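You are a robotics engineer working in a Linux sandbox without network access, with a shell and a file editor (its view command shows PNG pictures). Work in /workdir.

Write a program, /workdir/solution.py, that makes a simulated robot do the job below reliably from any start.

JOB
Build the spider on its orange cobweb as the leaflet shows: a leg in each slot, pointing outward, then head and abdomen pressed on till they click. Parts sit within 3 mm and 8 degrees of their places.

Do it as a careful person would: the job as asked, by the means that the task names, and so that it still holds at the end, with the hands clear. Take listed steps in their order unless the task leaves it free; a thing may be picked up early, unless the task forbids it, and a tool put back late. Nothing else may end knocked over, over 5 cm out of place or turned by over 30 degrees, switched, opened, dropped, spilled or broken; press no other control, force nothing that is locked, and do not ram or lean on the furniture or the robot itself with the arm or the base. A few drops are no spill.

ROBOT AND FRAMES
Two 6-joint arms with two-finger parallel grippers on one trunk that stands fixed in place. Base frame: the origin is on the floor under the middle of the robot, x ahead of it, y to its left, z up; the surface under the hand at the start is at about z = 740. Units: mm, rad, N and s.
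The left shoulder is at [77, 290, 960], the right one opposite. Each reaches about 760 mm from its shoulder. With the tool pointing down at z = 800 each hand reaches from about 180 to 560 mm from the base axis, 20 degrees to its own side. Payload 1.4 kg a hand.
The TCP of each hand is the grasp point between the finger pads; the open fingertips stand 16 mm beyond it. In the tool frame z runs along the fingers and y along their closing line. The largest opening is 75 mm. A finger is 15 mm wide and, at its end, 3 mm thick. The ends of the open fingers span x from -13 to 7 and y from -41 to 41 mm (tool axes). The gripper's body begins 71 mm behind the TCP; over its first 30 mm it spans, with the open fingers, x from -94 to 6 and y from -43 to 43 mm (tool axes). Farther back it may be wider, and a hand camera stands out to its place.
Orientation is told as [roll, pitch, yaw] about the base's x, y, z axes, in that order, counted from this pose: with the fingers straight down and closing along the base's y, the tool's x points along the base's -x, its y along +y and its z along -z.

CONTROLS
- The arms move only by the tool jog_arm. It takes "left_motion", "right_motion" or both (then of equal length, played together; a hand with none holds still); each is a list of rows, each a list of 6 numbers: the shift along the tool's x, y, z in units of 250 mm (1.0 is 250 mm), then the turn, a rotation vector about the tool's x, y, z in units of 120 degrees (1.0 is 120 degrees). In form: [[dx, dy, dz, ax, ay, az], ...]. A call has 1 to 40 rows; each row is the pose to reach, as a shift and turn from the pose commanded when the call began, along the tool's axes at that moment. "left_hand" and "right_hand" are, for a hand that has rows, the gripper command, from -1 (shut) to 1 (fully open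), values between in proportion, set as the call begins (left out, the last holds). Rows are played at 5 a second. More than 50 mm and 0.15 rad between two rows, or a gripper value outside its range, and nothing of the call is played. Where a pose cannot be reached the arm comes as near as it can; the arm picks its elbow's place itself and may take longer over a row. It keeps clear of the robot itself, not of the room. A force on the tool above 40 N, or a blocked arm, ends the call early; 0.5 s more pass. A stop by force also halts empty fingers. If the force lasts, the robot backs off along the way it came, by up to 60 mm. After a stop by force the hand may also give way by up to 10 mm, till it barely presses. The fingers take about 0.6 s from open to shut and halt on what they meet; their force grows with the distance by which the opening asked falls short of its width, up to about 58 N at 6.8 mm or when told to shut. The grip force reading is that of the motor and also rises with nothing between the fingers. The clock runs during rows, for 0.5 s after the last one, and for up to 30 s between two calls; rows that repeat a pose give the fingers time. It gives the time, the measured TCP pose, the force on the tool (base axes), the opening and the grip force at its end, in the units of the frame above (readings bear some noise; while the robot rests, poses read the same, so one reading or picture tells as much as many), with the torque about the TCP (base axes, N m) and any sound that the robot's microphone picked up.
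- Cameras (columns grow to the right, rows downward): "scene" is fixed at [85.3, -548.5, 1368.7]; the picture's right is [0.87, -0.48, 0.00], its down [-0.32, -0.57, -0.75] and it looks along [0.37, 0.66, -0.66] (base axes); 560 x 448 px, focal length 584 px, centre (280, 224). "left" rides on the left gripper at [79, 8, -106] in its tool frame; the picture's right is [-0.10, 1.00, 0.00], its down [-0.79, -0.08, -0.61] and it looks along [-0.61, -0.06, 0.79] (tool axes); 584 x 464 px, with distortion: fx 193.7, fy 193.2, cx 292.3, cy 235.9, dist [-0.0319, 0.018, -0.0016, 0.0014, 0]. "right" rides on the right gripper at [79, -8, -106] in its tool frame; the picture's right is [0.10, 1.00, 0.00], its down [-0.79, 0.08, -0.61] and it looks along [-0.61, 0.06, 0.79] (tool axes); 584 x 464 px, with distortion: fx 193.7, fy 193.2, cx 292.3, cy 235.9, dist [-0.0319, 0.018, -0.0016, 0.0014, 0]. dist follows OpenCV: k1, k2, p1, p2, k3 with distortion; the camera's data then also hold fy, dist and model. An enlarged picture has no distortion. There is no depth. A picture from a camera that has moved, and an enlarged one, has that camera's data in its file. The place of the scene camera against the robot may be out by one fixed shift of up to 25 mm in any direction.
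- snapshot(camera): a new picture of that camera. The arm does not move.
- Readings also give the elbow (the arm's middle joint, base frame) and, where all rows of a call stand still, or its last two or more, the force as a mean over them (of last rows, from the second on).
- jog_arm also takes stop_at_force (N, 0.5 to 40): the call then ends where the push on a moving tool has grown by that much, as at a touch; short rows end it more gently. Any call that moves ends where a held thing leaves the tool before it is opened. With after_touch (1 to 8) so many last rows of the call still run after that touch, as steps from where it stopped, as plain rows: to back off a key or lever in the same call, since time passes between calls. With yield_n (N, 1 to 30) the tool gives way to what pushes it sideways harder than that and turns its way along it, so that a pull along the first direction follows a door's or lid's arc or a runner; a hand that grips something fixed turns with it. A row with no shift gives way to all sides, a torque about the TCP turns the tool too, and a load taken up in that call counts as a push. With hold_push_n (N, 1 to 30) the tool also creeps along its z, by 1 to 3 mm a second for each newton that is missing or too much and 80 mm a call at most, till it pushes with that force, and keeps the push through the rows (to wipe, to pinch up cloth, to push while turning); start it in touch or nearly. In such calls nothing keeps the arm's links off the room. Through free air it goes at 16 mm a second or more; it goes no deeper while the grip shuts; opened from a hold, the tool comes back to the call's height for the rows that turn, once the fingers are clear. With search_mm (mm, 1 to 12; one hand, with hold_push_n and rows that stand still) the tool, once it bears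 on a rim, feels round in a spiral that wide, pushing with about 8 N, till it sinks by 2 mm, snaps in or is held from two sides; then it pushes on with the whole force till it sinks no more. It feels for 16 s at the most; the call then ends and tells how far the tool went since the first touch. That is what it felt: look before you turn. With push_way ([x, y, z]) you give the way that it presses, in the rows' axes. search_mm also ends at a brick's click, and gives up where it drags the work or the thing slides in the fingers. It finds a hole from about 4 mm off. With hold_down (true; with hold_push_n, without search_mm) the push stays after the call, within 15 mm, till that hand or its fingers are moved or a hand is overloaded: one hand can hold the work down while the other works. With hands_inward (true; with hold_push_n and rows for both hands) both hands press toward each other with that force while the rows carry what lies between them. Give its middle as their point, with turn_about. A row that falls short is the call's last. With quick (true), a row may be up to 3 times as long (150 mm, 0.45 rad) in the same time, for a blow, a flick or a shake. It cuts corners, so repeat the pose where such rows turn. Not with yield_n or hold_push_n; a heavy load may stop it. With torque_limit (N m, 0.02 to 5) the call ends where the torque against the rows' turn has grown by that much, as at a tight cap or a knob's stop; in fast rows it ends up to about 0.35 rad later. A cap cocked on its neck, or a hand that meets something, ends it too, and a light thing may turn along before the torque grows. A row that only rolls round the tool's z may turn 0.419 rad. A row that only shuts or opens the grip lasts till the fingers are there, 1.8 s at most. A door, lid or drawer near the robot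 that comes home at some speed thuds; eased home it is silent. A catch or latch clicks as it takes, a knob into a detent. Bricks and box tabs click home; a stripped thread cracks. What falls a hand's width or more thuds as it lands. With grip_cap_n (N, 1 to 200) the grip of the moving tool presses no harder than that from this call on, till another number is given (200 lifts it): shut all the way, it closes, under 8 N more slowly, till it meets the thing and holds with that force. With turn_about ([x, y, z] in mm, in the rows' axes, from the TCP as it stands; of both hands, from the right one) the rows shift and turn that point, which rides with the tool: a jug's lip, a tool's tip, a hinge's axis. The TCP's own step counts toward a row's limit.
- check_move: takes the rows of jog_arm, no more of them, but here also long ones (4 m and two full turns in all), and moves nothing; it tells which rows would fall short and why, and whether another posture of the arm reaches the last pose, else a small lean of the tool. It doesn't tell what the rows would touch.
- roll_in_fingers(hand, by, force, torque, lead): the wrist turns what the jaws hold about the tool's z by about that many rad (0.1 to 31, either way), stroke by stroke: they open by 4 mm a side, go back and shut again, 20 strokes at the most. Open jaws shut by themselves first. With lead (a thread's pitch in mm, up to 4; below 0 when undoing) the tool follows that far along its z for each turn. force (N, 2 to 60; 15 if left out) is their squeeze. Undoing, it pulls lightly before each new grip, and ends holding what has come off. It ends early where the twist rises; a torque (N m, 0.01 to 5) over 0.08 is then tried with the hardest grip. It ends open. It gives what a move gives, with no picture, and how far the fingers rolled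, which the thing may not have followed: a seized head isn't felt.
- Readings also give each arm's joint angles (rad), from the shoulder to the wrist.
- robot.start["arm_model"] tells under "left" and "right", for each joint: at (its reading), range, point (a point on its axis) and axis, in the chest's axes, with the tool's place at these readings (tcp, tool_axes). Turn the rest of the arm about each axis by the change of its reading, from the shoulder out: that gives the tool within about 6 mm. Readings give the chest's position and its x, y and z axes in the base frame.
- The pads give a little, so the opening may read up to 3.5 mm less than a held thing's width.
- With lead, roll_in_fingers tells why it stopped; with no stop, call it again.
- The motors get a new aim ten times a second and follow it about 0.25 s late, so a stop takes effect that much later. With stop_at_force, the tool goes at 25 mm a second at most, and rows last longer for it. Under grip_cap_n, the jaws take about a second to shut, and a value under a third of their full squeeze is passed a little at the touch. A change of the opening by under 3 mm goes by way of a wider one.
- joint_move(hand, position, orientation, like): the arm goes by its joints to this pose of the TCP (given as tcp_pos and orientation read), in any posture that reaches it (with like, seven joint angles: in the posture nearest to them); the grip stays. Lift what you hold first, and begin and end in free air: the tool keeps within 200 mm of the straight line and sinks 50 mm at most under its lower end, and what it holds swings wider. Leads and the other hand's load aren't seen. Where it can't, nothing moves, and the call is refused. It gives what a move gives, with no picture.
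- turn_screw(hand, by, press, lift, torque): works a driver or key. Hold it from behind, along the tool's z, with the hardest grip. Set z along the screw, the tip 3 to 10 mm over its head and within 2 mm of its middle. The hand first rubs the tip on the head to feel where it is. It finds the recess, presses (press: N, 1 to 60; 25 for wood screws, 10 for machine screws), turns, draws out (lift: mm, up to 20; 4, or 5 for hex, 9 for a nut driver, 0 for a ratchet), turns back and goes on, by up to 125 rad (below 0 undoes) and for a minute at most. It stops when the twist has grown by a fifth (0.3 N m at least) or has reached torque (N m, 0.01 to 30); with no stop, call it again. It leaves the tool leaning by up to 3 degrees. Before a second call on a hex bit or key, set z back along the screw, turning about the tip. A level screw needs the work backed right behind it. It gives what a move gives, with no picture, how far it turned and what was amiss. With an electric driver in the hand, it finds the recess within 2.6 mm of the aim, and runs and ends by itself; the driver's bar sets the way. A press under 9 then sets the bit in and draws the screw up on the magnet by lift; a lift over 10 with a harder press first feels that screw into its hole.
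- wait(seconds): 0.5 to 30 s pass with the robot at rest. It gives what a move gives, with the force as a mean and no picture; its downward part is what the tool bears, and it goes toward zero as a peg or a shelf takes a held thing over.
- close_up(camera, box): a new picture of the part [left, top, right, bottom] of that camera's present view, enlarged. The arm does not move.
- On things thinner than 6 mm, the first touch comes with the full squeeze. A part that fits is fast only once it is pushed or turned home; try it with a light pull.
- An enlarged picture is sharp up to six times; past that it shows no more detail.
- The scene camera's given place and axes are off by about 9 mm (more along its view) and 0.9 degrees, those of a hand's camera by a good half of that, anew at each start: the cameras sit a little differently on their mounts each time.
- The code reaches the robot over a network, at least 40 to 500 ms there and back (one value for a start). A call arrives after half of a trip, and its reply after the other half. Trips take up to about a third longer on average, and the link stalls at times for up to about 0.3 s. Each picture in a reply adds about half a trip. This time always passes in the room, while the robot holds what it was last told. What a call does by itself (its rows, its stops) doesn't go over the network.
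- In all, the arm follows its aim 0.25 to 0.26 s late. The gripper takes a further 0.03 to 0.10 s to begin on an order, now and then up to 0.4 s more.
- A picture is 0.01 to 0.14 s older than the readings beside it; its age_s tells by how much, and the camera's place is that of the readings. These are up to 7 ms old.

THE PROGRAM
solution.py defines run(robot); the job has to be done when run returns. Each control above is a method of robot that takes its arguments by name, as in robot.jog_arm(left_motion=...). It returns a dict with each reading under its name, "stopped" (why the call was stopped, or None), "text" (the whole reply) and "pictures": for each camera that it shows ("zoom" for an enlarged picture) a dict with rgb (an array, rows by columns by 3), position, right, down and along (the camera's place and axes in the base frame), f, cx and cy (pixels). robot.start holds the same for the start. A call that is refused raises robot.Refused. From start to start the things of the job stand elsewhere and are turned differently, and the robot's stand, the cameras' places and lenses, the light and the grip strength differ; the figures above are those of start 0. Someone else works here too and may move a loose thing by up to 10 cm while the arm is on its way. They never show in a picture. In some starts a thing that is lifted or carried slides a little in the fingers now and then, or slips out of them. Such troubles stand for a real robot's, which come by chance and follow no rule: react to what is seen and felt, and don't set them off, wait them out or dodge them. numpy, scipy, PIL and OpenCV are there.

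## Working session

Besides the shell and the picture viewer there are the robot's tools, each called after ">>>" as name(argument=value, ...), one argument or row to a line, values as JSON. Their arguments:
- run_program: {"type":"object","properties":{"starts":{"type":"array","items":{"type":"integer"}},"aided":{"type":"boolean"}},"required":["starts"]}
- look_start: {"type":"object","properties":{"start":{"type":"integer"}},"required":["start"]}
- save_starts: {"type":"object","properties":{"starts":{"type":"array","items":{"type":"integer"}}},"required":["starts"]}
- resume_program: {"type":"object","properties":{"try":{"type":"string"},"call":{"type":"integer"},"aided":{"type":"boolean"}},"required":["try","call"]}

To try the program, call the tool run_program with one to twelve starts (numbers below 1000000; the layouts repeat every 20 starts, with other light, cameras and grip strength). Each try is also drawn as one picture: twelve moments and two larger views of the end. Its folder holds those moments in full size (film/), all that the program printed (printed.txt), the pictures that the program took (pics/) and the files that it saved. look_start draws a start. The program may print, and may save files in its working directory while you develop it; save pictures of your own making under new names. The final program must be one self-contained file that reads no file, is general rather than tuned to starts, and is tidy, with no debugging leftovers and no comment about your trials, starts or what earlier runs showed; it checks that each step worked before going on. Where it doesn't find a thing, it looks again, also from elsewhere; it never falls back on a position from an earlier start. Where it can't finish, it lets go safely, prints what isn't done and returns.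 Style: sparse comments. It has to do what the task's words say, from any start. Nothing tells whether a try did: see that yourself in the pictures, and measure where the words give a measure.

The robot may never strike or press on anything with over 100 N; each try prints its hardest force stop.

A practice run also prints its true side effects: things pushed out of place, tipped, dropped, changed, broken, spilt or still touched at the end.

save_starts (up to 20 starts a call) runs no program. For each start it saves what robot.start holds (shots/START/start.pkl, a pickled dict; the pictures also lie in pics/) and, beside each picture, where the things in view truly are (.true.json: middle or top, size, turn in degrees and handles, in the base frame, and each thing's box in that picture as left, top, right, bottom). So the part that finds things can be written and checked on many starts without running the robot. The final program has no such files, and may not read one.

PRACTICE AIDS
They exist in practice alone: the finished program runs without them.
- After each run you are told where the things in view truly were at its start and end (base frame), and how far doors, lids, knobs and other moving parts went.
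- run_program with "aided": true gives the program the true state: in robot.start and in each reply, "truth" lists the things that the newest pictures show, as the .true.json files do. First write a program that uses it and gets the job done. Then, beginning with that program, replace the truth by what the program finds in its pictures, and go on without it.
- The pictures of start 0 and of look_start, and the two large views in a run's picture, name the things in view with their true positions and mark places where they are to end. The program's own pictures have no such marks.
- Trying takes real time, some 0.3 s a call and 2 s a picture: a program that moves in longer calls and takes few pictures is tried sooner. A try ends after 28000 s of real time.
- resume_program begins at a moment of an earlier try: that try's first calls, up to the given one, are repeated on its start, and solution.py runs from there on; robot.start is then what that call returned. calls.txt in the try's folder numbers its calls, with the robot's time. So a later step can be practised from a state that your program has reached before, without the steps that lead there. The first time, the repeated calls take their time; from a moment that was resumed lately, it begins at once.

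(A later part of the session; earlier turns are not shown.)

```bash
cd /workdir && cat build.sh && wc -l src/*.py && cat src/i_build.py
```

```text
#!/bin/sh
cd /workdir && cat src/[a-w]_*.py src/z_debug.py ${1:+src/$1.py} > solution.py && python3 -c "import ast;ast.parse(open('solution.py').read())" && wc -l solution.py
    98 src/a_geom.py
   231 src/b_fit.py
   281 src/c_models.py
   213 src/d_find.py
    14 src/e1.py
    28 src/e2.py
    20 src/e3.py
    23 src/e4.py
    50 src/e_chain.py
   265 src/f_arm.py
   100 src/g_look.py
   246 src/h_plan.py
   577 src/i_build.py
    77 src/old_legs.py
     6 src/x1.py
    15 src/x2.py
    21 src/x3.py
     5 src/x4.py
    10 src/x5.py
    23 src/x6.py
    60 src/x7.py
    29 src/x8.py
    11 src/x9.py
    41 src/xlib.py
    31 src/z_debug.py
  2475 total


# ---------------------------------------------------------------- handling

SLOT_DEPTH = DISC - PLATE - TAB[0][2]
BERTH_DEPTH = RACK[1][2] - TAB[0][2]
PEG_DEPTH = PEG - NECK
NUDGES = ((0, 0), (0, 0), (-1, 0), (1, 0), (0, 0), (0, 1), (0, -1), (-2, 0), (2, 0))
SKINS = {"head": HEAD, "abdomen": ABDOMEN}
ALONG_PADS = np.array([1, 0, 1, 0, 1, 0])


class Hold:
    """A thing in a hand, with its pose in the tool's axes."""

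    def __init__(self, arm, name, T):
        self.arm, self.name, self.T = arm, name, T
        self.slot, self.passable, self.sure, self.tries = None, False, False, 0

    @property
    def place(self):
        return self.arm.tool @ self.T

    @property
    def ray(self):
        """The camera's line of sight to it, in its own axes."""
        return unit(15 * EZ - (inv(self.T) @ self.arm.mount)[:3, 3])

    def sideways(self, mm):
        cov = np.diag(spread(0.1, 0.1) ** 2)
        cov[:3, :3] += mm ** 2 * (np.eye(3) - np.outer(self.ray, self.ray))
        return cov

    def doubt(self, mm, deg):
        """It can slide along the pads and turn about their closing line; a round part also about its own axis."""
        across = np.outer(self.T[1, :3], self.T[1, :3])
        cov = np.zeros((6, 6))
        cov[:3, :3] = mm ** 2 * (np.eye(3) - across) + 0.5 ** 2 * across
        cov[3:, 3:] = (deg ** 2 * (across + 3 * np.outer(EZ, EZ)) + 0.5 ** 2 * np.eye(3)) * DEG ** 2
        return cov


def between_pads(arm, T, G):
    """Pose in the hand of a leg seen at T, once the pads have squared it up to the grasp G."""
    return inv(twist(untwist(inv(T @ G) @ arm.tool) * ALONG_PADS)) @ inv(G)


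class Handler(Planner):
    def __init__(self, robot):
        super().__init__(robot)
        self.hold, self.view = None, None

    def over_web(self):
        """Points of all that stands on the stand or is held, in the stand's axes."""
        X = [apply(LEG_SEATS[s], LEG_BULK) for s in self.filled] + [apply(SEATS[n], SKINS[n]) for n in self.fitted]
        if self.hold:
            X.append(apply(inv(self.things["web"]) @ self.hold.place, SKINS.get(self.hold.name, LEG_BULK)))
        return np.vstack(X + [np.zeros((0, 3))])

    def see(self, arm, name, at, radius, mm):
        """Takes a picture and tells where the charted thing is in it, expecting it within mm."""
        self.view = arm.picture(at, radius)
        T = inv(arm.camera) @ self.things[name]
        if name in PARTS:
            r = settle_part(self.view, name, T, spread((10, 10, 0.6), (0.7, 0.7, 15)), mm)
        elif name == "stray":
            r = search(self.view, leg_model, T, spread(3, 2), mm)
        else:
            model = rack_model(self.racked[name]) if name in RACKS else screened(web_and_slots, self.over_web())
            r = search(self.view, model, T, spread(8, 1.5), mm, enough=0.7)
            if r.share < 0.4:
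                r = search(self.view, model, T, spread(16, 3), 35, (0, -5, 5), 3, 0.6)
        say(name, '%.2f %d' % (r.share, r.hits), untwist(inv(T) @ r.T) / spread(1, 1))
        # The web's pattern repeats, so one that has been shifted is looked for anew.
        moved = name == "web" and norm((inv(T) @ r.T)[:2, 3]) > max(mm, 15)
        if moved or r.share < (0.3 if name in RACKS else 0.4):
            if name not in RACKS:
                del self.things[name]
            raise Trouble(f"the {name} is not where it was")
        if name in Chart.MARKS:
            self.chart.sighted(arm, name, r)
        else:
            self.chart.put(name, arm.camera @ r.T)
        return arm.camera @ r.T

    def leg_shows(self, arm, T):
        dark = colour_at(self.view, inv(arm.camera) @ T, LEG_SPINE[8:], lambda c: ramp(bright(c), 130, 100))
        say('leg shows', len(dark), dark.mean() if len(dark) else 0)
        return len(dark) < 5 or dark.mean() > 0.5

    def in_hand(self, model, sigma, mm):
        """Fits the held thing in the last picture."""
        arm = self.hold.arm
        T = inv(arm.mount) @ self.hold.T
        r = search(self.view, model, T, sigma, mm)
        if self.hold.name in PARTS:
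            r = fit(self.view, lambda eye: model(eye, "any"), r.T, sigma, reaches=(5, 4, 3, 3))
        say('in hand', '%.2f %d' % (r.share, r.hits), untwist(inv(T) @ r.T) / spread(1, 1), arm.width)
        r.T = arm.mount @ r.T
        return r

    def clasp(self, arm, name):
        arm.grip(0)
        if not -4 < arm.width - WIDTH[name] < 3:
            raise Trouble(f"the grip on the {name} reads {arm.width:.0f} mm")
        arm.clasped = arm.width

    def take_leg(self, arm, rack, y, G):
        berth = pose(y * EY)
        leg = self.things[rack] @ berth
        arm.travel(leg @ G, 26)
        arm.hover(leg @ G, 50)
        leg = self.see(arm, rack, apply(leg, (8, -y / 3, 22)), 85, 14) @ berth
        if not self.leg_shows(arm, leg):
            self.racked[rack].remove(y)
            raise Trouble("a leg is missing from its rack")
        arm.lower(shifted(leg @ G, 36 * EZ), leg @ G)
        self.clasp(arm, "leg")
        leg = self.see(arm, rack, apply(leg, (8, 0, 22)), 60, 4) @ berth
        self.racked[rack].remove(y)
        self.hold = Hold(arm, "leg", between_pads(arm, leg, G))
        self.hold.sure = True
        say('held', untwist(G @ self.hold.T) / spread(1, 1), arm.width)
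        arm.rise(26)

    def take(self, arm, name, G):
        T = self.things[name]
        radius = 100 if name == "web" else 50
        arm.travel(T @ G, WIDTH[name] + 16)
        arm.hover(T @ G, 65 if name == "web" else 50)
        seen = self.see(arm, name, apply(T, 15 * EZ), radius, 20)
        if abs(heading(inv(T) @ seen)) > 12 * DEG or norm((seen - T)[:2, 3]) > 28:
            raise Trouble(f"the {name} stands otherwise than charted")
        T = seen
        del self.things[name]
        arm.lower(shifted(T @ G, 36 * EZ), T @ G)
        self.clasp(arm, name)
        if name == "web":
            self.things[name] = T
            T = self.see(arm, name, apply(T, 15 * EZ), radius, 5)
            return inv(arm.tool) @ T
        self.hold = Hold(arm, name, inv(arm.tool) @ T)
        self.hold.T[1, 3] = 0
        arm.rise(50)
        self.view = arm.picture(apply(self.hold.place, 15 * EZ), 45)
        self.hold.T = self.in_hand(MODELS[name], self.hold.doubt(3, 2), 5).T
        say('held', untwist(G @ self.hold.T) / spread(1, 1), arm.width)
        return self.hold.T

    def set_down(self, arm, name, held, goal, opening):
        if name == "web":
            arm.move(shifted(arm.aim, 7 * EZ), shifted(goal @ inv(held), 7 * EZ), step=10)
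        else:
            arm.travel(goal @ inv(held))
            arm.lower(arm.eased(shifted(goal @ inv(held), 36 * EZ), 0.04), shifted(goal @ inv(held), 9 * EZ))
        for _ in range(3):
            arm.press(4, 8)
            if arm.load > 3.5:
                break
        say('set down', fmt(arm.tool @ held), arm.load, arm.width)
        self.chart.put(name, arm.tool @ held)
        self.leave(arm, opening)

    def leave(self, arm, opening):
        arm.let_go(opening)
        self.hold = None
        arm.rise(48)

    def carry(self, name, goal):
        space = self.space(name, extra=[self.legs_on(self.things["web"])])
        merit = self.merit(name, goal, space, 12, self.merit(name, self.things[name], space, 16))
        if merit.max() < 0.1:
            raise Trouble(f"found no way to move the {name}")
        arm, G = self.best(name, merit)
        say('CARRY', name, arm.name, fmt(self.things[name]), fmt(goal), '%.0f' % (lean_of(G) / DEG))
        self.make_way(arm)
        held = self.take(arm, name, G)
        self.things.pop(name, None)
        self.set_down(arm, name, held, goal, WIDTH[name] + 12)
        self.see(arm, name, apply(self.things[name], 15 * EZ), 100 if name == "web" else 50, 8)

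    def put_aside(self):
        """Sets the held thing down on a free place, from which it can be taken afresh."""
        hold, web = self.hold, self.things["web"]
        name, here, opening = hold.name if hold.name in PARTS else "stray", hold.place, WIDTH[hold.name] + 12
        edgewise = name == "stray" and abs(hold.T[1, 1]) > 0.7
        if name in PARTS:
            here, wanted = levelled(here), self.seat_merit(name, web)
        else:
            # A leg held by its flat sides is let go leaning, so that it keels over.
            R = facing(0) @ rot(EX * 25 * DEG) @ hold.T[:3, :3] if edgewise else rot(EX * np.pi / 2 * -np.sign(hold.T[2, 1]))
            here = pose((330, here[1, 3], TABLE - (LEG_BULK @ R[2]).min()), R)
            wanted, opening = (1.0, 60) if edgewise else (1.0 * PASSABLE, opening)
        take = np.zeros((2, len(GRASPS[name])))
        take[self.arms.index(hold.arm), np.argmin([norm(untwist(hold.T @ G) / spread(10, 10)) for G in GRASPS[name]])] = 1
        goal = self.parking(name, here, take, wanted, web)
        say('ASIDE', name, fmt(goal), edgewise)
        self.make_way(hold.arm)
        self.set_down(hold.arm, name, hold.T, goal, opening)
        if edgewise:
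            del self.things[name]

    def lay_down(self):
        arm = self.hold.arm
        for _ in range(6):
            arm.press(4, 20)
            if arm.load > 3.5:
                break
        self.leave(arm, 60)

    def insert(self, base, seat, depth):
        """Brings the held thing down over its seat on base till it has entered."""
        def goal(gap, nudge=(0, 0)):
            return shifted(T @ seat @ pose((*nudge, 0)), (depth + gap) * EZ) @ inv(hold.T)

        def miss(nudge):
            return norm(apply(inv(T @ seat) @ hold.place, TAB[0][2] * EZ * leg)[:2] - nudge)

        def height():
            return (inv(T @ seat) @ hold.place)[2, 3]

        hold, T, clicks = self.hold, self.things[base], self.link.clicks
        arm, leg = hold.arm, hold.name == "leg"
        arm.travel(goal(0))
        T = self.see(arm, base, apply(T @ seat, (0, 0, 20)), 110, 20)
        if leg:
            r = self.in_hand(tab_model, hold.sideways(1.0), 2.5)
            if r.share > 0.6:
                hold.T = r.T
        else:
            r = self.in_hand(MODELS[hold.name], hold.doubt(3, 3), 6)
            if r.share > 0.5 and norm(untwist(inv(hold.T) @ r.T) / spread(2.5, 5)) > 1:
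                hold.T = r.T
        arm.lower(arm.eased(goal(50)), arm.eased(goal(28)))
        T = self.see(arm, base, apply(hold.place, (0, 0, 8 if leg else -10)), 65 if leg else 80, 8)
        arm.lower(goal(6), step=6)
        for nudge in NUDGES:
            T = self.see(arm, base, apply(hold.place, (0, 0, 8 if leg else 0)), 50 if leg else 70, 4)
            if miss((0, 0)) > 7:
                raise Trouble(f"the {hold.name} is not over its seat")
            for _ in range(4):
                arm.move(goal(3, nudge), step=4)
                if miss(nudge) < 0.9:
                    break
            say('aimed', nudge, untwist(inv(T @ seat) @ hold.place) / spread(1, 1))
            arm.press(4, 11 if leg else 8)
            say('DOWN', untwist(inv(T @ seat) @ hold.place) / spread(1, 1), arm.reading("contact_force"), self.link.clicks > clicks)
            if base == "web":
                self.chart.loosen(base, 3, 2)
            if height() > depth + 8:
                raise Trouble(f"something is in the way of the {hold.name}")
            if (2 < height() < depth - 2) if leg else self.link.clicks == clicks and height() < depth + 2:
                arm.press(8 if leg else 12, 6)
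                say('MORE', height(), arm.load)
            if self.link.clicks > clicks or height() < depth - (6 if leg else 5):
                return
            if leg and abs(height() - depth + 0.8) > 3:
                raise Trouble("the leg has slid in the fingers")
            arm.move(goal(6), step=4)
        raise Trouble(f"the {hold.name} would not go in")


# ---------------------------------------------------------------- getting back a fallen leg

# Where the left camera goes, counted from what it looks at; the right one mirrors it.
VANTAGES = ((-40, 190, 280), (-40, 40, 320), (-180, 110, 270))


class Retriever(Handler):
    def tour(self, vantages, back=0.0):
        """Pictures from several sides with their cameras' poses: of the stand, or of the table that far short of it."""
        shots = []
        for arm in self.arms:
            self.make_way(arm)
            for offset in vantages:
                web = self.things["web"][:3, 3]
                target = np.maximum(web - back * EX, (270, -np.inf, TABLE))
                arm.move(arm.overhead(arm.aim), arm.vantage(target, np.multiply(offset, (1, arm.side, 1))), step=35, opening=75)
                camera = arm.camera
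                if not back:
                    seen = self.see(arm, "web", web + 15 * EZ, 125, 20)
                    camera = self.things["web"] @ inv(seen) @ arm.camera
                    shots.append((self.view, camera, self.things["web"]))
                shots.append((arm.picture(), camera, self.things["web"]))
        return [(view, self.things["web"] @ inv(web) @ camera) for view, camera, web in shots]

    def count_legs(self, shots):
        self.filled = []
        for slot, seat in enumerate(self.things["web"] @ LEG_SEATS):
            r = fit_shots(shots, leg_model, seat, (0.7,))
            say('inspect', slot, '%.2f' % r.share, untwist(inv(seat) @ r.T) / spread(1, 1))
            if r.share > 0.38 and at_home(seat, r.T):
                self.filled.append(slot)

    def lost(self):
        return max(0, 8 - len(self.filled) - sum(map(len, self.racked.values())))

    def hunt_leg(self):
        shots = []
        for vantages, back in ((VANTAGES, 0), (VANTAGES[:2], 150)):
            shots += self.tour(vantages, back)
            if not back:
                self.count_legs(shots[::2])
                if not self.lost():
                    return True
            known = [self.cloud(n) for n in self.things if n != "web"] + [self.legs_on(self.things["web"])]
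            T = trace_leg(shots, np.vstack(known), self.area)
            if T is not None:
                break
        else:
            return False
        say('FOUND', fmt(T @ pose(LEG_MIDDLE)))
        for base, key, seat in self.homes():
            if at_home(self.things[base] @ seat, T):
                self.legs_in(base).append(key)
                return True
        self.things["stray"] = T
        return True

    def take_stray(self):
        T, space = self.things["stray"], self.space("stray", above=PLATE + 1)
        merit = self.merit("stray", T, space, 12, 1.0 * (lean_of(T @ GRASPS["stray"]) < 42 * DEG))
        if merit.max() < 0.05:
            del self.things["stray"]
            raise Trouble("found no way to take the fallen leg")
        arm, G = self.best("stray", merit + (merit > 0.25) * ((STRAY_WAYS == "hip") + 0.6 * PASSABLE))
        way = STRAY_WAYS[np.argmin(np.abs(GRASPS["stray"] - G).sum((1, 2)))]
        out = self.way_out(T @ G, space)
        say('STRAY', arm.name, way, '%.2f' % merit.max(), lean_of(T @ G) / DEG, out)
        self.make_way(arm)
        arm.travel(backed(T @ G, 50), 20)
        arm.lower(arm.eased(backed(T @ G, 50), 0.04))
        T = self.see(arm, "stray", apply(T, LEG_MIDDLE), 60, 10)
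        del self.things["stray"]
        arm.lower(backed(T @ G, 36), backed(T @ G, -1.5))
        say('reached', untwist(inv(T @ G) @ arm.tool) / spread(1, 1), arm.load)
        self.clasp(arm, "stray")
        self.hold = Hold(arm, "leg" if way == "hip" else "stray", between_pads(arm, T, G))
        self.hold.passable = way == arm.name
        arm.move(shifted(arm.aim, out), step=6)
        arm.rise(40)

    def hand_over(self):
        """The other hand takes the leg by its hip."""
        hold, giver = self.hold, self.hold.arm
        taker, side = self.arms[giver is self.arms[0]], giver.side
        seats = np.array([self.things[base] @ seat for base, _, seat in self.homes()])
        slots = np.array([base == "web" for base, _, _ in self.homes()])
        merit = self.ease(seats[:, None] @ GRASPS["leg"])[self.arms.index(taker)] * (0.3 + 0.7 * slots[:, None])
        G = GRASPS["leg"][np.argmax(merit.max(0))]
        giver.move(giver.overhead(giver.aim), between_hands(side) @ inv(hold.T))
        self.view = giver.picture(apply(hold.place, LEG_MIDDLE), 55)
        r = self.in_hand(leg_model, spread(3, 4), 8)
        if r.share > 0.4:
            hold.T = r.T
        leg, shots = hold.place, []
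        for across in (-105, 0):
            taker.move(leg @ G @ pose((0, across * side, -60)), opening=40)
            shots.append((taker.picture(apply(leg, LEG_MIDDLE), 65), taker.camera))
        view, camera = shots[0]
        T = camera @ search(view, leg_model, inv(camera) @ leg, spread(2, 1), 10, keep=3).T
        r = fit_shots(shots, leg_model, T, (1.5, 0.7))
        say('taker sees', '%.2f' % r.share, untwist(inv(leg) @ r.T) / spread(1, 1))
        if r.share > 0.35 and norm(apply(inv(leg) @ r.T, HIP) - HIP) < 10:
            leg = r.T
        taker.move(backed(leg @ G, 36), leg @ G, step=8)
        self.clasp(taker, "leg")
        self.hold = Hold(taker, "leg", between_pads(taker, leg, G))
        say('held', untwist(G @ self.hold.T) / spread(1, 1), taker.width)
        giver.grip(25)
        giver.move(backed(giver.aim, 50), step=10)
        self.look_over()

    def look_over(self):
        """The other hand's camera sees from the side how the leg sits between the fingers."""
        hold, arm = self.hold, self.hold.arm
        other = self.arms[arm is self.arms[0]]
        leg = between_hands(other.side)
        arm.move(arm.overhead(arm.aim), leg @ inv(hold.T))
        other.move(backed(leg @ BY_SHIN[other.side < 0][2], 55), opening=75)
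        view, tool = other.picture(apply(hold.place, (28, 0, 42)), 75), inv(other.camera) @ arm.tool
        side = np.sign(inv(tool)[1, 3])
        finger = search(view, finger_side(arm.width, side), tool, spread(4, 1.5), 16, keep=3)
        guesses = [finger.T @ pose(R=rot(EY * turn * DEG)) @ hold.T for turn in (0, -10, 10)]
        r = max((search(view, leg_ends, T, spread((10, 2, 10), (1, 8, 1)), 24, keep=3) for T in guesses), key=lambda r: r.hits)
        in_plane = spread((4, 0.01, 4), (0.01, 3, 0.01))
        finger = fit(view, finger_side(arm.width, side), r.T @ twist(untwist(inv(r.T) @ finger.T @ hold.T) * ALONG_PADS) @ inv(hold.T), in_plane)
        say('SIDE', '%.2f %.2f' % (finger.share, r.share), untwist(inv(hold.T) @ inv(finger.T) @ r.T) / spread(1, 1))
        if finger.share > 0.35 and r.share > 0.4:
            hold.T = inv(finger.T) @ r.T
        hold.sure = True
        other.park()


def between_hands(side):
    """Where a leg is held up, with its flat side to the arm on that side."""
    R = rot(EZ * -10 * side * DEG) @ rot(EY * -15 * DEG) @ rot(EX * 50 * side * DEG)
    return pose((415, 30 * side, 915), R) @ pose(-LEG_MIDDLE)


def at_home(seat, T):
    return np.linalg.norm(apply(inv(seat) @ T, LEG_SPINE) - LEG_SPINE, axis=1).max() < 3.5


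# ---------------------------------------------------------------- the job

class Builder(Retriever):
    def __init__(self, robot):
        super().__init__(robot)
        self.arranged, self.inspected, self.unfound = False, False, 0

    def acquaint(self):
        """Lets each arm see its own rack and the web from where it will work."""
        for arm in self.arms[::-1]:
            self.make_way(arm)
            rack = max(RACKS, key=lambda n: self.things[n][1, 3] * arm.side)
            for name, W in ((rack, self.things[rack] @ pose((10, 0, 115), facing(0))),
                            ("web", pose(self.things["web"][:3, 3] + [-15, 0, 125], facing(-arm.side * 70 * DEG)))):
                arm.move(arm.overhead(arm.aim), arm.eased(W))
                self.see(arm, name, self.things[name][:3, 3] + 15 * EZ, 105, 30)
        self.area = self.extent()
        say(*[n + fmt(T) for n, T in self.things.items()])

    def arrange(self):
        """Moves the stand to where the arms reach all of it, clearing its way first."""
        goal = self.stand_place()
        if goal is not self.things["web"]:
            for name in PARTS:
                if self.in_lane(name, goal):
                    self.carry(name, self.aside(name, goal))
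            self.carry("web", goal)
        self.arranged = True

    def fetch_leg(self):
        merit, slot, rack, y, arm, G = min(self.leg_plan(self.things["web"]), key=lambda step: step[1])
        say('LEG', arm.name, y, slot, '%.2f %.0f' % (merit, lean_of(G) / DEG))
        self.make_way(arm)
        self.take_leg(arm, rack, y, G)
        self.hold.slot = slot

    def fit_leg(self):
        """Into its slot; failing that into another slot, a berth of a rack, or onto the table."""
        hold, arm, homes = self.hold, self.hold.arm, self.homes()
        if not hold.sure:
            self.look_over()
        hold.sure = False
        ease = self.ease(np.array([self.things[base] @ seat @ inv(hold.T) for base, _, seat in homes]))[self.arms.index(arm)]
        rank = [e + (base == "web") * (hold.tries < 3) * ((e > FAIR) + 2 * (key == hold.slot and e > 0.15))
                for e, (base, key, _) in zip(ease, homes)]
        if ease.max() < 0.1:
            return self.put_aside()
        base, key, seat = homes[int(np.argmax(rank))]
        say('INTO', base, key)
        self.insert(base, seat, SLOT_DEPTH if base == "web" else BERTH_DEPTH)
        arm.let_go(14)
        self.hold = None
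        self.legs_in(base).append(key)
        arm.rise(48)
        leg = self.see(arm, base, apply(self.things[base] @ seat, (15, 0, 30)), 70, 5) @ seat
        if not self.leg_shows(arm, leg):
            self.legs_in(base).remove(key)
            raise Trouble("the leg did not stay where it was put")

    def inspect(self):
        """Looks the legs over before the head shuts them in."""
        self.count_legs(self.tour(VANTAGES[:1])[::2])
        self.inspected = True

    def fetch_part(self, name):
        web = self.things["web"]
        merit = self.merit(name, self.things[name], self.space(name), 16, self.seat_merit(name, web))
        if merit.max() < FAIR:
            return self.carry(name, self.aside(name, web))
        arm, G = self.best(name, merit)
        say('PART', name, arm.name, '%.2f %.0f' % (merit.max(), lean_of(G) / DEG))
        self.make_way(arm)
        self.take(arm, name, G)

    def fit_part(self):
        name, arm, clicks = self.hold.name, self.hold.arm, self.link.clicks
        self.insert("web", SEATS[name], PEG_DEPTH)
        for force in (18, 24, 30, 30, 0, 20, 30, 30, 0, 30, 30):
            if self.link.clicks > clicks:
                break
            if force:
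                arm.press(force, 6)
            else:
                # Opening lets it right itself on the peg.
                arm.let_go(WIDTH[name] + 6)
                self.clasp(arm, name)
            say('PRESS', force, untwist(inv(self.things["web"] @ SEATS[name]) @ self.hold.place) / spread(1, 1), arm.reading("contact_force"), self.link.clicks > clicks)
        arm.let_go(WIDTH[name] + 6)
        self.hold = None
        if self.link.clicks > clicks:
            self.fitted.append(name)
        arm.rise(48)
        if name not in self.fitted:
            raise Trouble(f"the {name} did not click")
        T = self.see(arm, "web", apply(self.things["web"] @ SEATS[name], (0, 0, 0)), 80, 5) @ SEATS[name]
        T = inv(arm.camera) @ T
        r = search(self.view, MODELS[name], T, spread(3, 4), 5)
        say('CHECK', '%.2f' % r.share, untwist(inv(T) @ r.T) / spread(1, 1))
        if r.share < 0.25:
            self.fitted.remove(name)
            raise Trouble(f"the {name} did not stay on the stand")

    def undone(self):
        return [f"{8 - len(self.filled)} of the legs"] * (len(self.filled) < 8) + [n for n in PARTS if n not in self.fitted]

    def place_held(self):
        hold = self.hold
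        hold.tries += 1
        self.make_way(hold.arm)
        if hold.tries > (3 if hold.name == "leg" else 2) or (hold.name == "stray" and not hold.passable):
            return self.put_aside()
        {"leg": self.fit_leg, "stray": self.hand_over}.get(hold.name, self.fit_part)()

    def step(self):
        loose = [n for n in PARTS if n not in self.fitted]
        self.survey(["web", *RACKS] + [n for n in loose if not (self.hold and self.hold.name == n)])
        if self.area is None:
            return self.acquaint()
        if self.hold:
            return self.place_held()
        if "stray" in self.things:
            return self.take_stray()
        racked = any(self.racked.values())
        if self.lost() > self.unfound * racked:
            self.unfound = 0 if self.hunt_leg() else self.lost()
            if self.unfound:
                raise Lost("could not find a leg that is missing")
        elif not self.arranged or self.worth(self.things["web"]) < 0.2:
            self.arrange()
        elif racked:
            self.fetch_leg()
        elif not self.inspected:
            self.inspect()
        else:
            self.fetch_part(loose[0])

    def recover(self):
        """Opens any hand that is not meant to hold something, and lifts both clear."""
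        if self.hold and (self.hold.arm.emptied or self.hold.arm.clasped is None):
            say('DROPPED', self.hold.name)
            self.hold = None
        for arm in self.arms:
            if not (self.hold and self.hold.arm is arm):
                arm.clasped = None
                if arm.reading("gripper_force") > 15:
                    arm.let_go(arm.width + 8)
            if arm.tool[2, 3] < CRUISE - 10:
                arm.move(arm.overhead(arm.aim), step=10)

    def attempt(self, action):
        try:
            action()
            return True
        except Trouble as trouble:
            print("Setback:", trouble)
            say('TROUBLE', trouble)
            self.setbacks += trouble.weight
            if action != self.recover and not self.attempt(self.recover):
                self.attempt(self.recover)
            return False

    def build(self):
        for _ in range(100):
            if not self.undone() or self.setbacks > 18:
                break
            self.attempt(self.step)
        for _ in range(3):
            if self.hold and "web" in self.things:
                self.attempt(self.put_aside)
        if self.hold:
            self.attempt(self.lay_down)
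        for arm in self.arms:
            self.attempt(arm.park)
```

```bash
cd /workdir && cat src/a_geom.py src/b_fit.py src/e_chain.py
```

```text
import itertools

import cv2
import numpy as np
from scipy.ndimage import gaussian_filter, gaussian_filter1d, map_coordinates
from scipy.optimize import linear_sum_assignment
from scipy.spatial import cKDTree
from scipy.spatial.transform import Rotation

TABLE = 740.0
HANDS = ("left", "right")
DOWN = np.diag([-1.0, 1.0, -1.0])
DEG = np.pi / 180
EX, EY, EZ = np.eye(3)


# ---------------------------------------------------------------- geometry

def rot(v):
    return cv2.Rodrigues(np.asarray(v, float))[0]


def rotvec(R):
    return Rotation.from_matrix(R[:3, :3]).as_rotvec()


def pose(p=(0, 0, 0), R=None):
    T = np.eye(4)
    T[:3, 3] = p
    if R is not None:
        T[:3, :3] = R
    return T


def flat(x, y, yaw, z=TABLE):
    return pose((x, y, z), rot(EZ * yaw))


def inv(T):
    return pose(-T[:3, :3].T @ T[:3, 3], T[:3, :3].T)


def apply(T, X):
    return np.asarray(X, float) @ T[:3, :3].T + T[:3, 3]


def twist(v):
    return pose(v[:3], rot(v[3:]))


def untwist(T):
    return np.r_[T[:3, 3], rotvec(T)]


def shifted(T, d):
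    return pose(d) @ T


def backed(T, mm):
    return T @ pose(-mm * EZ)


def heading(T):
    return np.arctan2(T[1, 0] - T[0, 1], T[0, 0] + T[1, 1])


def tilt(T):
    return np.arccos(np.clip(T[2, 2], -1, 1))


def levelled(T, z=TABLE):
    return flat(T[0, 3], T[1, 3], heading(T), z)


def wrap(a):
    return (a + np.pi) % (2 * np.pi) - np.pi


def unit(v):
    return v / (np.linalg.norm(v, axis=-1, keepdims=True) + 1e-12)


def norm(v):
    return float(np.linalg.norm(v))


def facing(yaw, lean=0.0):
    """Tool axes with the hand camera looking along yaw and the fingers leaning that way."""
    return rot(EZ * yaw) @ rot(-EY * lean) @ DOWN


def ramp(x, a, b):
    return np.clip((x - a) / (b - a), 0, 1)


def spread(mm, deg):
    return np.r_[np.broadcast_to(mm, 3), np.broadcast_to(deg, 3) * DEG].astype(float)


# ---------------------------------------------------------------- fitting outlines to pictures

def camera_pose(pic):
    u, _, v = np.linalg.svd(np.array([pic["right"], pic["down"], pic["along"]], float).T)
    return pose(pic["position"], u @ v)


class View:
    def __init__(self, pic, gain=1.0):
        self.rgb = np.asarray(pic["rgb"], np.float32) * np.float32(gain)
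        self.h, self.w = self.rgb.shape[:2]
        self.f = np.array([pic["f"], pic.get("fy", pic["f"])], float)
        self.c = np.array([pic["cx"], pic["cy"]], float) - 0.5
        self.dist = np.array(pic["dist"], float) if pic.get("dist") is not None else None
        self.mask = None

    def project(self, X):
        X = np.asarray(X, float)
        p = X[..., :2] / np.maximum(X[..., 2:], 1.0)
        if self.dist is not None:
            k1, k2, p1, p2 = self.dist[:4]
            x, y = p[..., 0], p[..., 1]
            r2 = np.minimum(x * x + y * y, 6.0)
            g = 1 + k1 * r2 + k2 * r2 * r2
            p = np.stack([x * g + 2 * p1 * x * y + p2 * (r2 + 2 * x * x),
                          y * g + p1 * (r2 + 2 * y * y) + 2 * p2 * x * y], -1)
        return p * self.f + self.c

    def rays(self, uv):
        uv = np.asarray(uv, float)
        X = np.concatenate([(uv - self.c) / self.f, np.ones(uv.shape[:-1] + (1,))], -1)
        for _ in range(0 if self.dist is None else 8):
            X[..., :2] += (uv - self.project(X)) / self.f
        return X

    def inside(self, uv, margin=2):
        ok = (uv >= margin).all(-1) & (uv[..., 0] < self.w - 1 - margin) & (uv[..., 1] < self.h - 1 - margin)
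        if self.mask is not None:
            i = np.clip(np.round(uv), 0, [self.w - 1, self.h - 1]).astype(int)
            ok &= self.mask[i[..., 1], i[..., 0]] == 0
        return ok

    def sample(self, uv):
        m = np.asarray(uv, np.float32).reshape(len(uv), -1, 2)
        return cv2.remap(self.rgb, m, None, cv2.INTER_LINEAR).reshape(uv.shape[:-1] + (3,))


def bright(c):
    return np.maximum(np.maximum(c[..., 0], c[..., 1]), c[..., 2])


def orange(c):
    r, g, b = c[..., 0] + 3, c[..., 1], c[..., 2]
    return ramp(g / r, 0.74, 0.66) * ramp(b / r, 0.58, 0.48) * ramp(r, 45, 70) * ramp(g - b, 2, 10)


def purple(c):
    r, g, b = c[..., 0], c[..., 1] + 3, c[..., 2]
    return ramp(b / g, 1.2, 1.45) * ramp(r / g, 0.95, 1.1) * ramp(b, 25, 40)


def lime(c):
    r, g, b = c[..., 0] + 3, c[..., 1] + 3, c[..., 2]
    return ramp(g / r, 0.74, 0.82) * ramp(b / g, 0.8, 0.66) * ramp(g, 45, 65)


def wood(c):
    r, g, b = c[..., 0] + 3, c[..., 1], c[..., 2]
    return ramp(b / r, 0.72, 0.62) * ramp(r, 50, 70) * ramp(g / r, 0.5, 0.58)


def slide(P, k):
    return np.roll(P, -k, 1)


def thread_line(P, scale):
    k = int(np.clip(round(0.9 * scale + 1), 2, 7))
    a, b = slide(P, -k), slide(P, k)
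    red = gaussian_filter1d(P[..., 0], 0.2 * k, axis=1)
    dip = 1 - 2 * red / (a[..., 0] + b[..., 0] + 1)
    return dip * ramp(dip, 0.0, 0.06) * np.minimum(orange(a), orange(b)) * 2


def contrast_edge(within):
    def response(P, scale):
        d = np.linalg.norm(slide(P, -1) - slide(P, 1), axis=-1)
        a, b = slide(P, -3), slide(P, 3)
        return d / (bright(a) + bright(b) + 30) * 2 * within(a, b)
    return response


def blackness(a, b):
    return ramp(bright(a), 125, 95) * ramp(bright(b) / (bright(a) + 5), 1.1, 1.5)


def duskiness(a, b):
    inner, outer = (a[..., 2] + 2) / (a[..., 1] + 3), (b[..., 2] + 2) / (b[..., 1] + 3)
    return ramp(inner, 0.88, 1.05) * np.maximum(ramp(inner / outer, 1.04, 1.2), ramp(bright(b) / (bright(a) + 5), 1.3, 1.7))


EDGES = {
    "thread": thread_line,
    "orange": contrast_edge(lambda a, b: orange(a) * (1 - orange(b))),
    "purple": contrast_edge(lambda a, b: purple(a) * (1 - purple(b))),
    "dusky": contrast_edge(duskiness),
    "lime": contrast_edge(lambda a, b: lime(a) * (1 - lime(b))),
    "wood": contrast_edge(lambda a, b: wood(a) * ramp(bright(b), 50, 70)),
    "black": contrast_edge(blackness),
    "any": contrast_edge(lambda a, b: 1.0),
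}


def marks(X, along, out, kind):
    """Outline points with their direction along the edge and a direction across it, outward."""
    X = np.asarray(X, float).reshape(-1, 3)
    return X, np.broadcast_to(along, X.shape), np.broadcast_to(out, X.shape), kind


def segment(a, b, out, kind, gap=1.5, trim=0.5):
    a, b = np.asarray(a, float), np.asarray(b, float)
    n = norm(b - a)
    t = np.linspace(trim, n - trim, max(2, int(round(n / gap)))) / n
    return marks(a + t[:, None] * (b - a), (b - a) / n, np.asarray(out, float), kind)


def merged(groups):
    kinds = sorted({g[3] for g in groups})
    return [tuple(np.vstack([g[i] for g in groups if g[3] == k]) for i in range(3)) + (k,) for k in kinds]


def normals(view, T, X, along, out):
    uv = view.project(apply(T, X))
    t = unit(view.project(apply(T, X + 0.1 * along)) - uv)
    n = np.stack([t[:, 1], -t[:, 0]], 1)
    flip = ((view.project(apply(T, X + 0.1 * out)) - uv) * n).sum(1) < 0
    return uv, np.where(flip[:, None], -n, n)


def responses(view, T, model, reach):
    """Edge strength along the normal of every outline point that lies in the picture."""
    got = []
    for X, along, out, kind in model(inv(T)[:3, 3]):
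        uv, n = normals(view, T, X, along, out)
        depth = apply(T, X)[:, 2]
        ok = view.inside(uv, 4) & (depth > 20)
        if ok.sum() < 2:
            continue
        X, uv, n = X[ok], uv[ok], n[ok]
        s = np.arange(-reach - 8, reach + 9.0)
        line = uv[:, None] + s[None, :, None] * n[:, None]
        t = np.stack([-n[:, 1], n[:, 0]], 1)[:, None]
        P = (view.sample(line - t) + view.sample(line) + view.sample(line + t)) / 3
        R = EDGES[kind](gaussian_filter1d(P, 0.7, axis=1), view.f[0] / np.median(depth[ok]))
        got.append((X, uv, n, (np.maximum(R, 0) * view.inside(line))[:, 8:-8]))
    return [np.concatenate(g) for g in zip(*got)] if got else None


def peaks(R, reach):
    s = np.arange(-reach, reach + 1.0)
    top = (R >= slide(R, 1)) & (R > slide(R, -1))
    top[:, [0, -1]] = False
    i = np.argmax(top * np.sqrt(R) * np.exp(-0.5 * (s / (0.7 * reach)) ** 2), 1).clip(1, 2 * reach - 1)
    row = np.arange(len(R))
    a, b, c = R[row, i - 1], R[row, i], R[row, i + 1]
    d = s[i] + np.clip(0.5 * (a - c) / np.minimum(a - 2 * b + c, -1e-6), -1, 1)
    return d, ramp(b, 0.03, 0.15) * top[row, i]


def slopes(view, T, X, n):
    base = view.project(apply(T, X))
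    steps = np.diag([0.01] * 3 + [1e-4] * 3)
    return np.stack([((view.project(apply(T @ twist(e), X)) - base) * n).sum(1) / e.sum() for e in steps], 1)


class Fit:
    def __init__(self, T, hits=0.0, count=1, cov=None):
        self.T, self.hits, self.count, self.share, self.cov = T, hits, count, hits / max(count, 1), cov


def fit(view, model, T, sigma, prior=None, reaches=(12, 8, 5, 3, 3)):
    """Pose of model in the camera. sigma is the doubt of prior, along the model's own axes."""
    prior = T if prior is None else prior
    weight = np.linalg.inv(sigma) if np.ndim(sigma) == 2 else np.diag(sigma ** -2.0)
    for reach in reaches:
        got = responses(view, T, model, reach)
        if got is None:
            return Fit(T)
        X, uv, n, R = got
        d, w0 = peaks(R, reach)
        J, off, x = slopes(view, T, X, n), untwist(inv(prior) @ T), np.zeros(6)
        trust = min(1.0, 60.0 / len(X)) / (0.2 * reach) ** 2
        for scale in np.geomspace(reach, max(0.25 * reach, 0.7), 6):
            w = w0 / (1 + ((d - J @ x) / scale) ** 2) ** 2 * trust
            H = J.T @ (J * w[:, None]) + weight
            x = np.linalg.solve(H, J.T @ (w * d) - weight @ off)
        T = T @ twist(x)
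    return Fit(T, float((w0 * (np.abs(d - J @ x) < 1.0)).sum()), len(X), np.linalg.inv(H))


def sweep(view, model, T, reach, keep=3):
    """Poses, turned about the camera, at which the outline lies best on the picture's edges."""
    got = responses(view, T, model, int(1.5 * reach) + 2)
    if got is None:
        return [T]
    X, uv, n, R = got
    R = gaussian_filter1d(np.minimum(R, 0.25), 1.2 + reach / 25, axis=1)
    g = np.arange(-reach, reach + 1.0, max(1, reach // 20))
    shifts = np.stack(np.meshgrid(g, g), -1).reshape(-1, 2)
    pick = np.arange(len(X))[::max(1, len(X) // 300)]
    score = R[pick, np.round(shifts @ n[pick].T).astype(int) + R.shape[1] // 2].sum(1)
    middle, found = uv.mean(0), []
    for _ in range(keep):
        best = shifts[np.argmax(score)]
        score[np.linalg.norm(shifts - best, axis=1) < max(5, reach / 4)] = -1
        a, b = unit(view.rays([middle, middle + best]))
        found.append(pose(R=rot(np.cross(a, b))) @ T)
    return found


def search(view, model, T, sigma, mm, turns=(0,), keep=2, enough=2.0):
    """Like fit, from a guess that may be mm off and turned by any of turns (degrees)."""
    reach = int(np.clip(mm * view.f[0] / max(norm(T[:3, 3]), 50), 4, 90))
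    best = Fit(T)
    for turn in turns:
        for S in sweep(view, model, T @ flat(0, 0, turn * DEG, 0), reach, keep):
            best = max(best, fit(view, model, S, sigma, T), key=lambda r: r.hits)
            if best.share > enough:
                return best
    return best



# ---------------------------------------------------------------- kinematics

class Chain:
    """Closed form of one arm: swing, shoulder, elbow, wrist, side and roll."""

    def __init__(self, model, chest):
        point = np.array(model["point"], float) + chest
        axis = unit(np.array(model["axis"][6], float))
        hub = point[6] + axis * ((point[5] - point[6]) @ axis)
        upper, fore = point[3] - point[1], point[4] - point[3]
        self.base = np.r_[point[0, :2], point[1, 2]]
        self.offset = norm(point[1] - self.base)
        self.upper, self.fore, self.link = norm(upper), norm(fore), norm(hub - point[4])
        self.hub = np.array(model["tool_axes"], float) @ (hub - np.array(model["tcp"]) - chest)
        crook = model["at"][3] - np.arccos(unit(upper) @ unit(fore))
        span = np.array(model["range"], float)
        self.range = np.array([(-2.0, 2.0), span[1], (-1.0, span[3, 1] - crook), span[4] + crook,
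                               span[5] - np.pi / 2, span[6]])

    def tool(self, q):
        T = pose(self.base, rot(EZ * q[0])) @ pose(self.offset * EX, rot(EY * q[1]))
        T = T @ pose(self.upper * EZ, rot(EY * q[2])) @ pose(self.fore * EZ, rot(EY * q[3]))
        return T @ pose(self.link * EZ, rot(EX * q[4]) @ rot(EZ * q[5])) @ pose(-self.hub)

    def solve(self, T):
        """Joint angles for any number of poses, and the reach to spare before the arm gets unsteady (in 100 mm)."""
        hub = T[..., :3, 3] + T[..., :3, :3] @ self.hub - self.base
        swing = np.arctan2(hub[..., 1], hub[..., 0])
        c, s = np.cos(swing)[..., None], np.sin(swing)[..., None]
        out, across = c * T[..., 0, :3] + s * T[..., 1, :3], c * T[..., 1, :3] - s * T[..., 0, :3]
        pitch = np.arctan2(out[..., 2], T[..., 2, 2]) % (2 * np.pi)
        r = np.hypot(hub[..., 0], hub[..., 1]) - self.offset - self.link * np.sin(pitch)
        z = hub[..., 2] - self.link * np.cos(pitch)
        far = np.hypot(r, z)
        elbow = np.arccos(np.clip((far ** 2 - self.upper ** 2 - self.fore ** 2) / (2 * self.upper * self.fore), -1, 1))
        shoulder = np.arctan2(r, z) - np.arctan2(self.fore * np.sin(elbow), self.upper + self.fore * np.cos(elbow))
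        q = np.stack([swing, shoulder, elbow, pitch - shoulder - elbow, -np.arcsin(np.clip(across[..., 2], -1, 1)),
                      np.arctan2(across[..., 0], across[..., 1])], -1)
        return q, (self.upper + self.fore - far - 5) / 100

    def room(self, T, slack=0.0):
        q, reach = self.solve(T)
        q = q - slack
        return np.minimum(np.minimum(q - self.range[:, 0], self.range[:, 1] - q).min(-1), reach)

    def offset_by(self, T, dq):
        q = self.solve(T)[0]
        return self.tool(q + dq) @ inv(self.tool(q)) @ T
```

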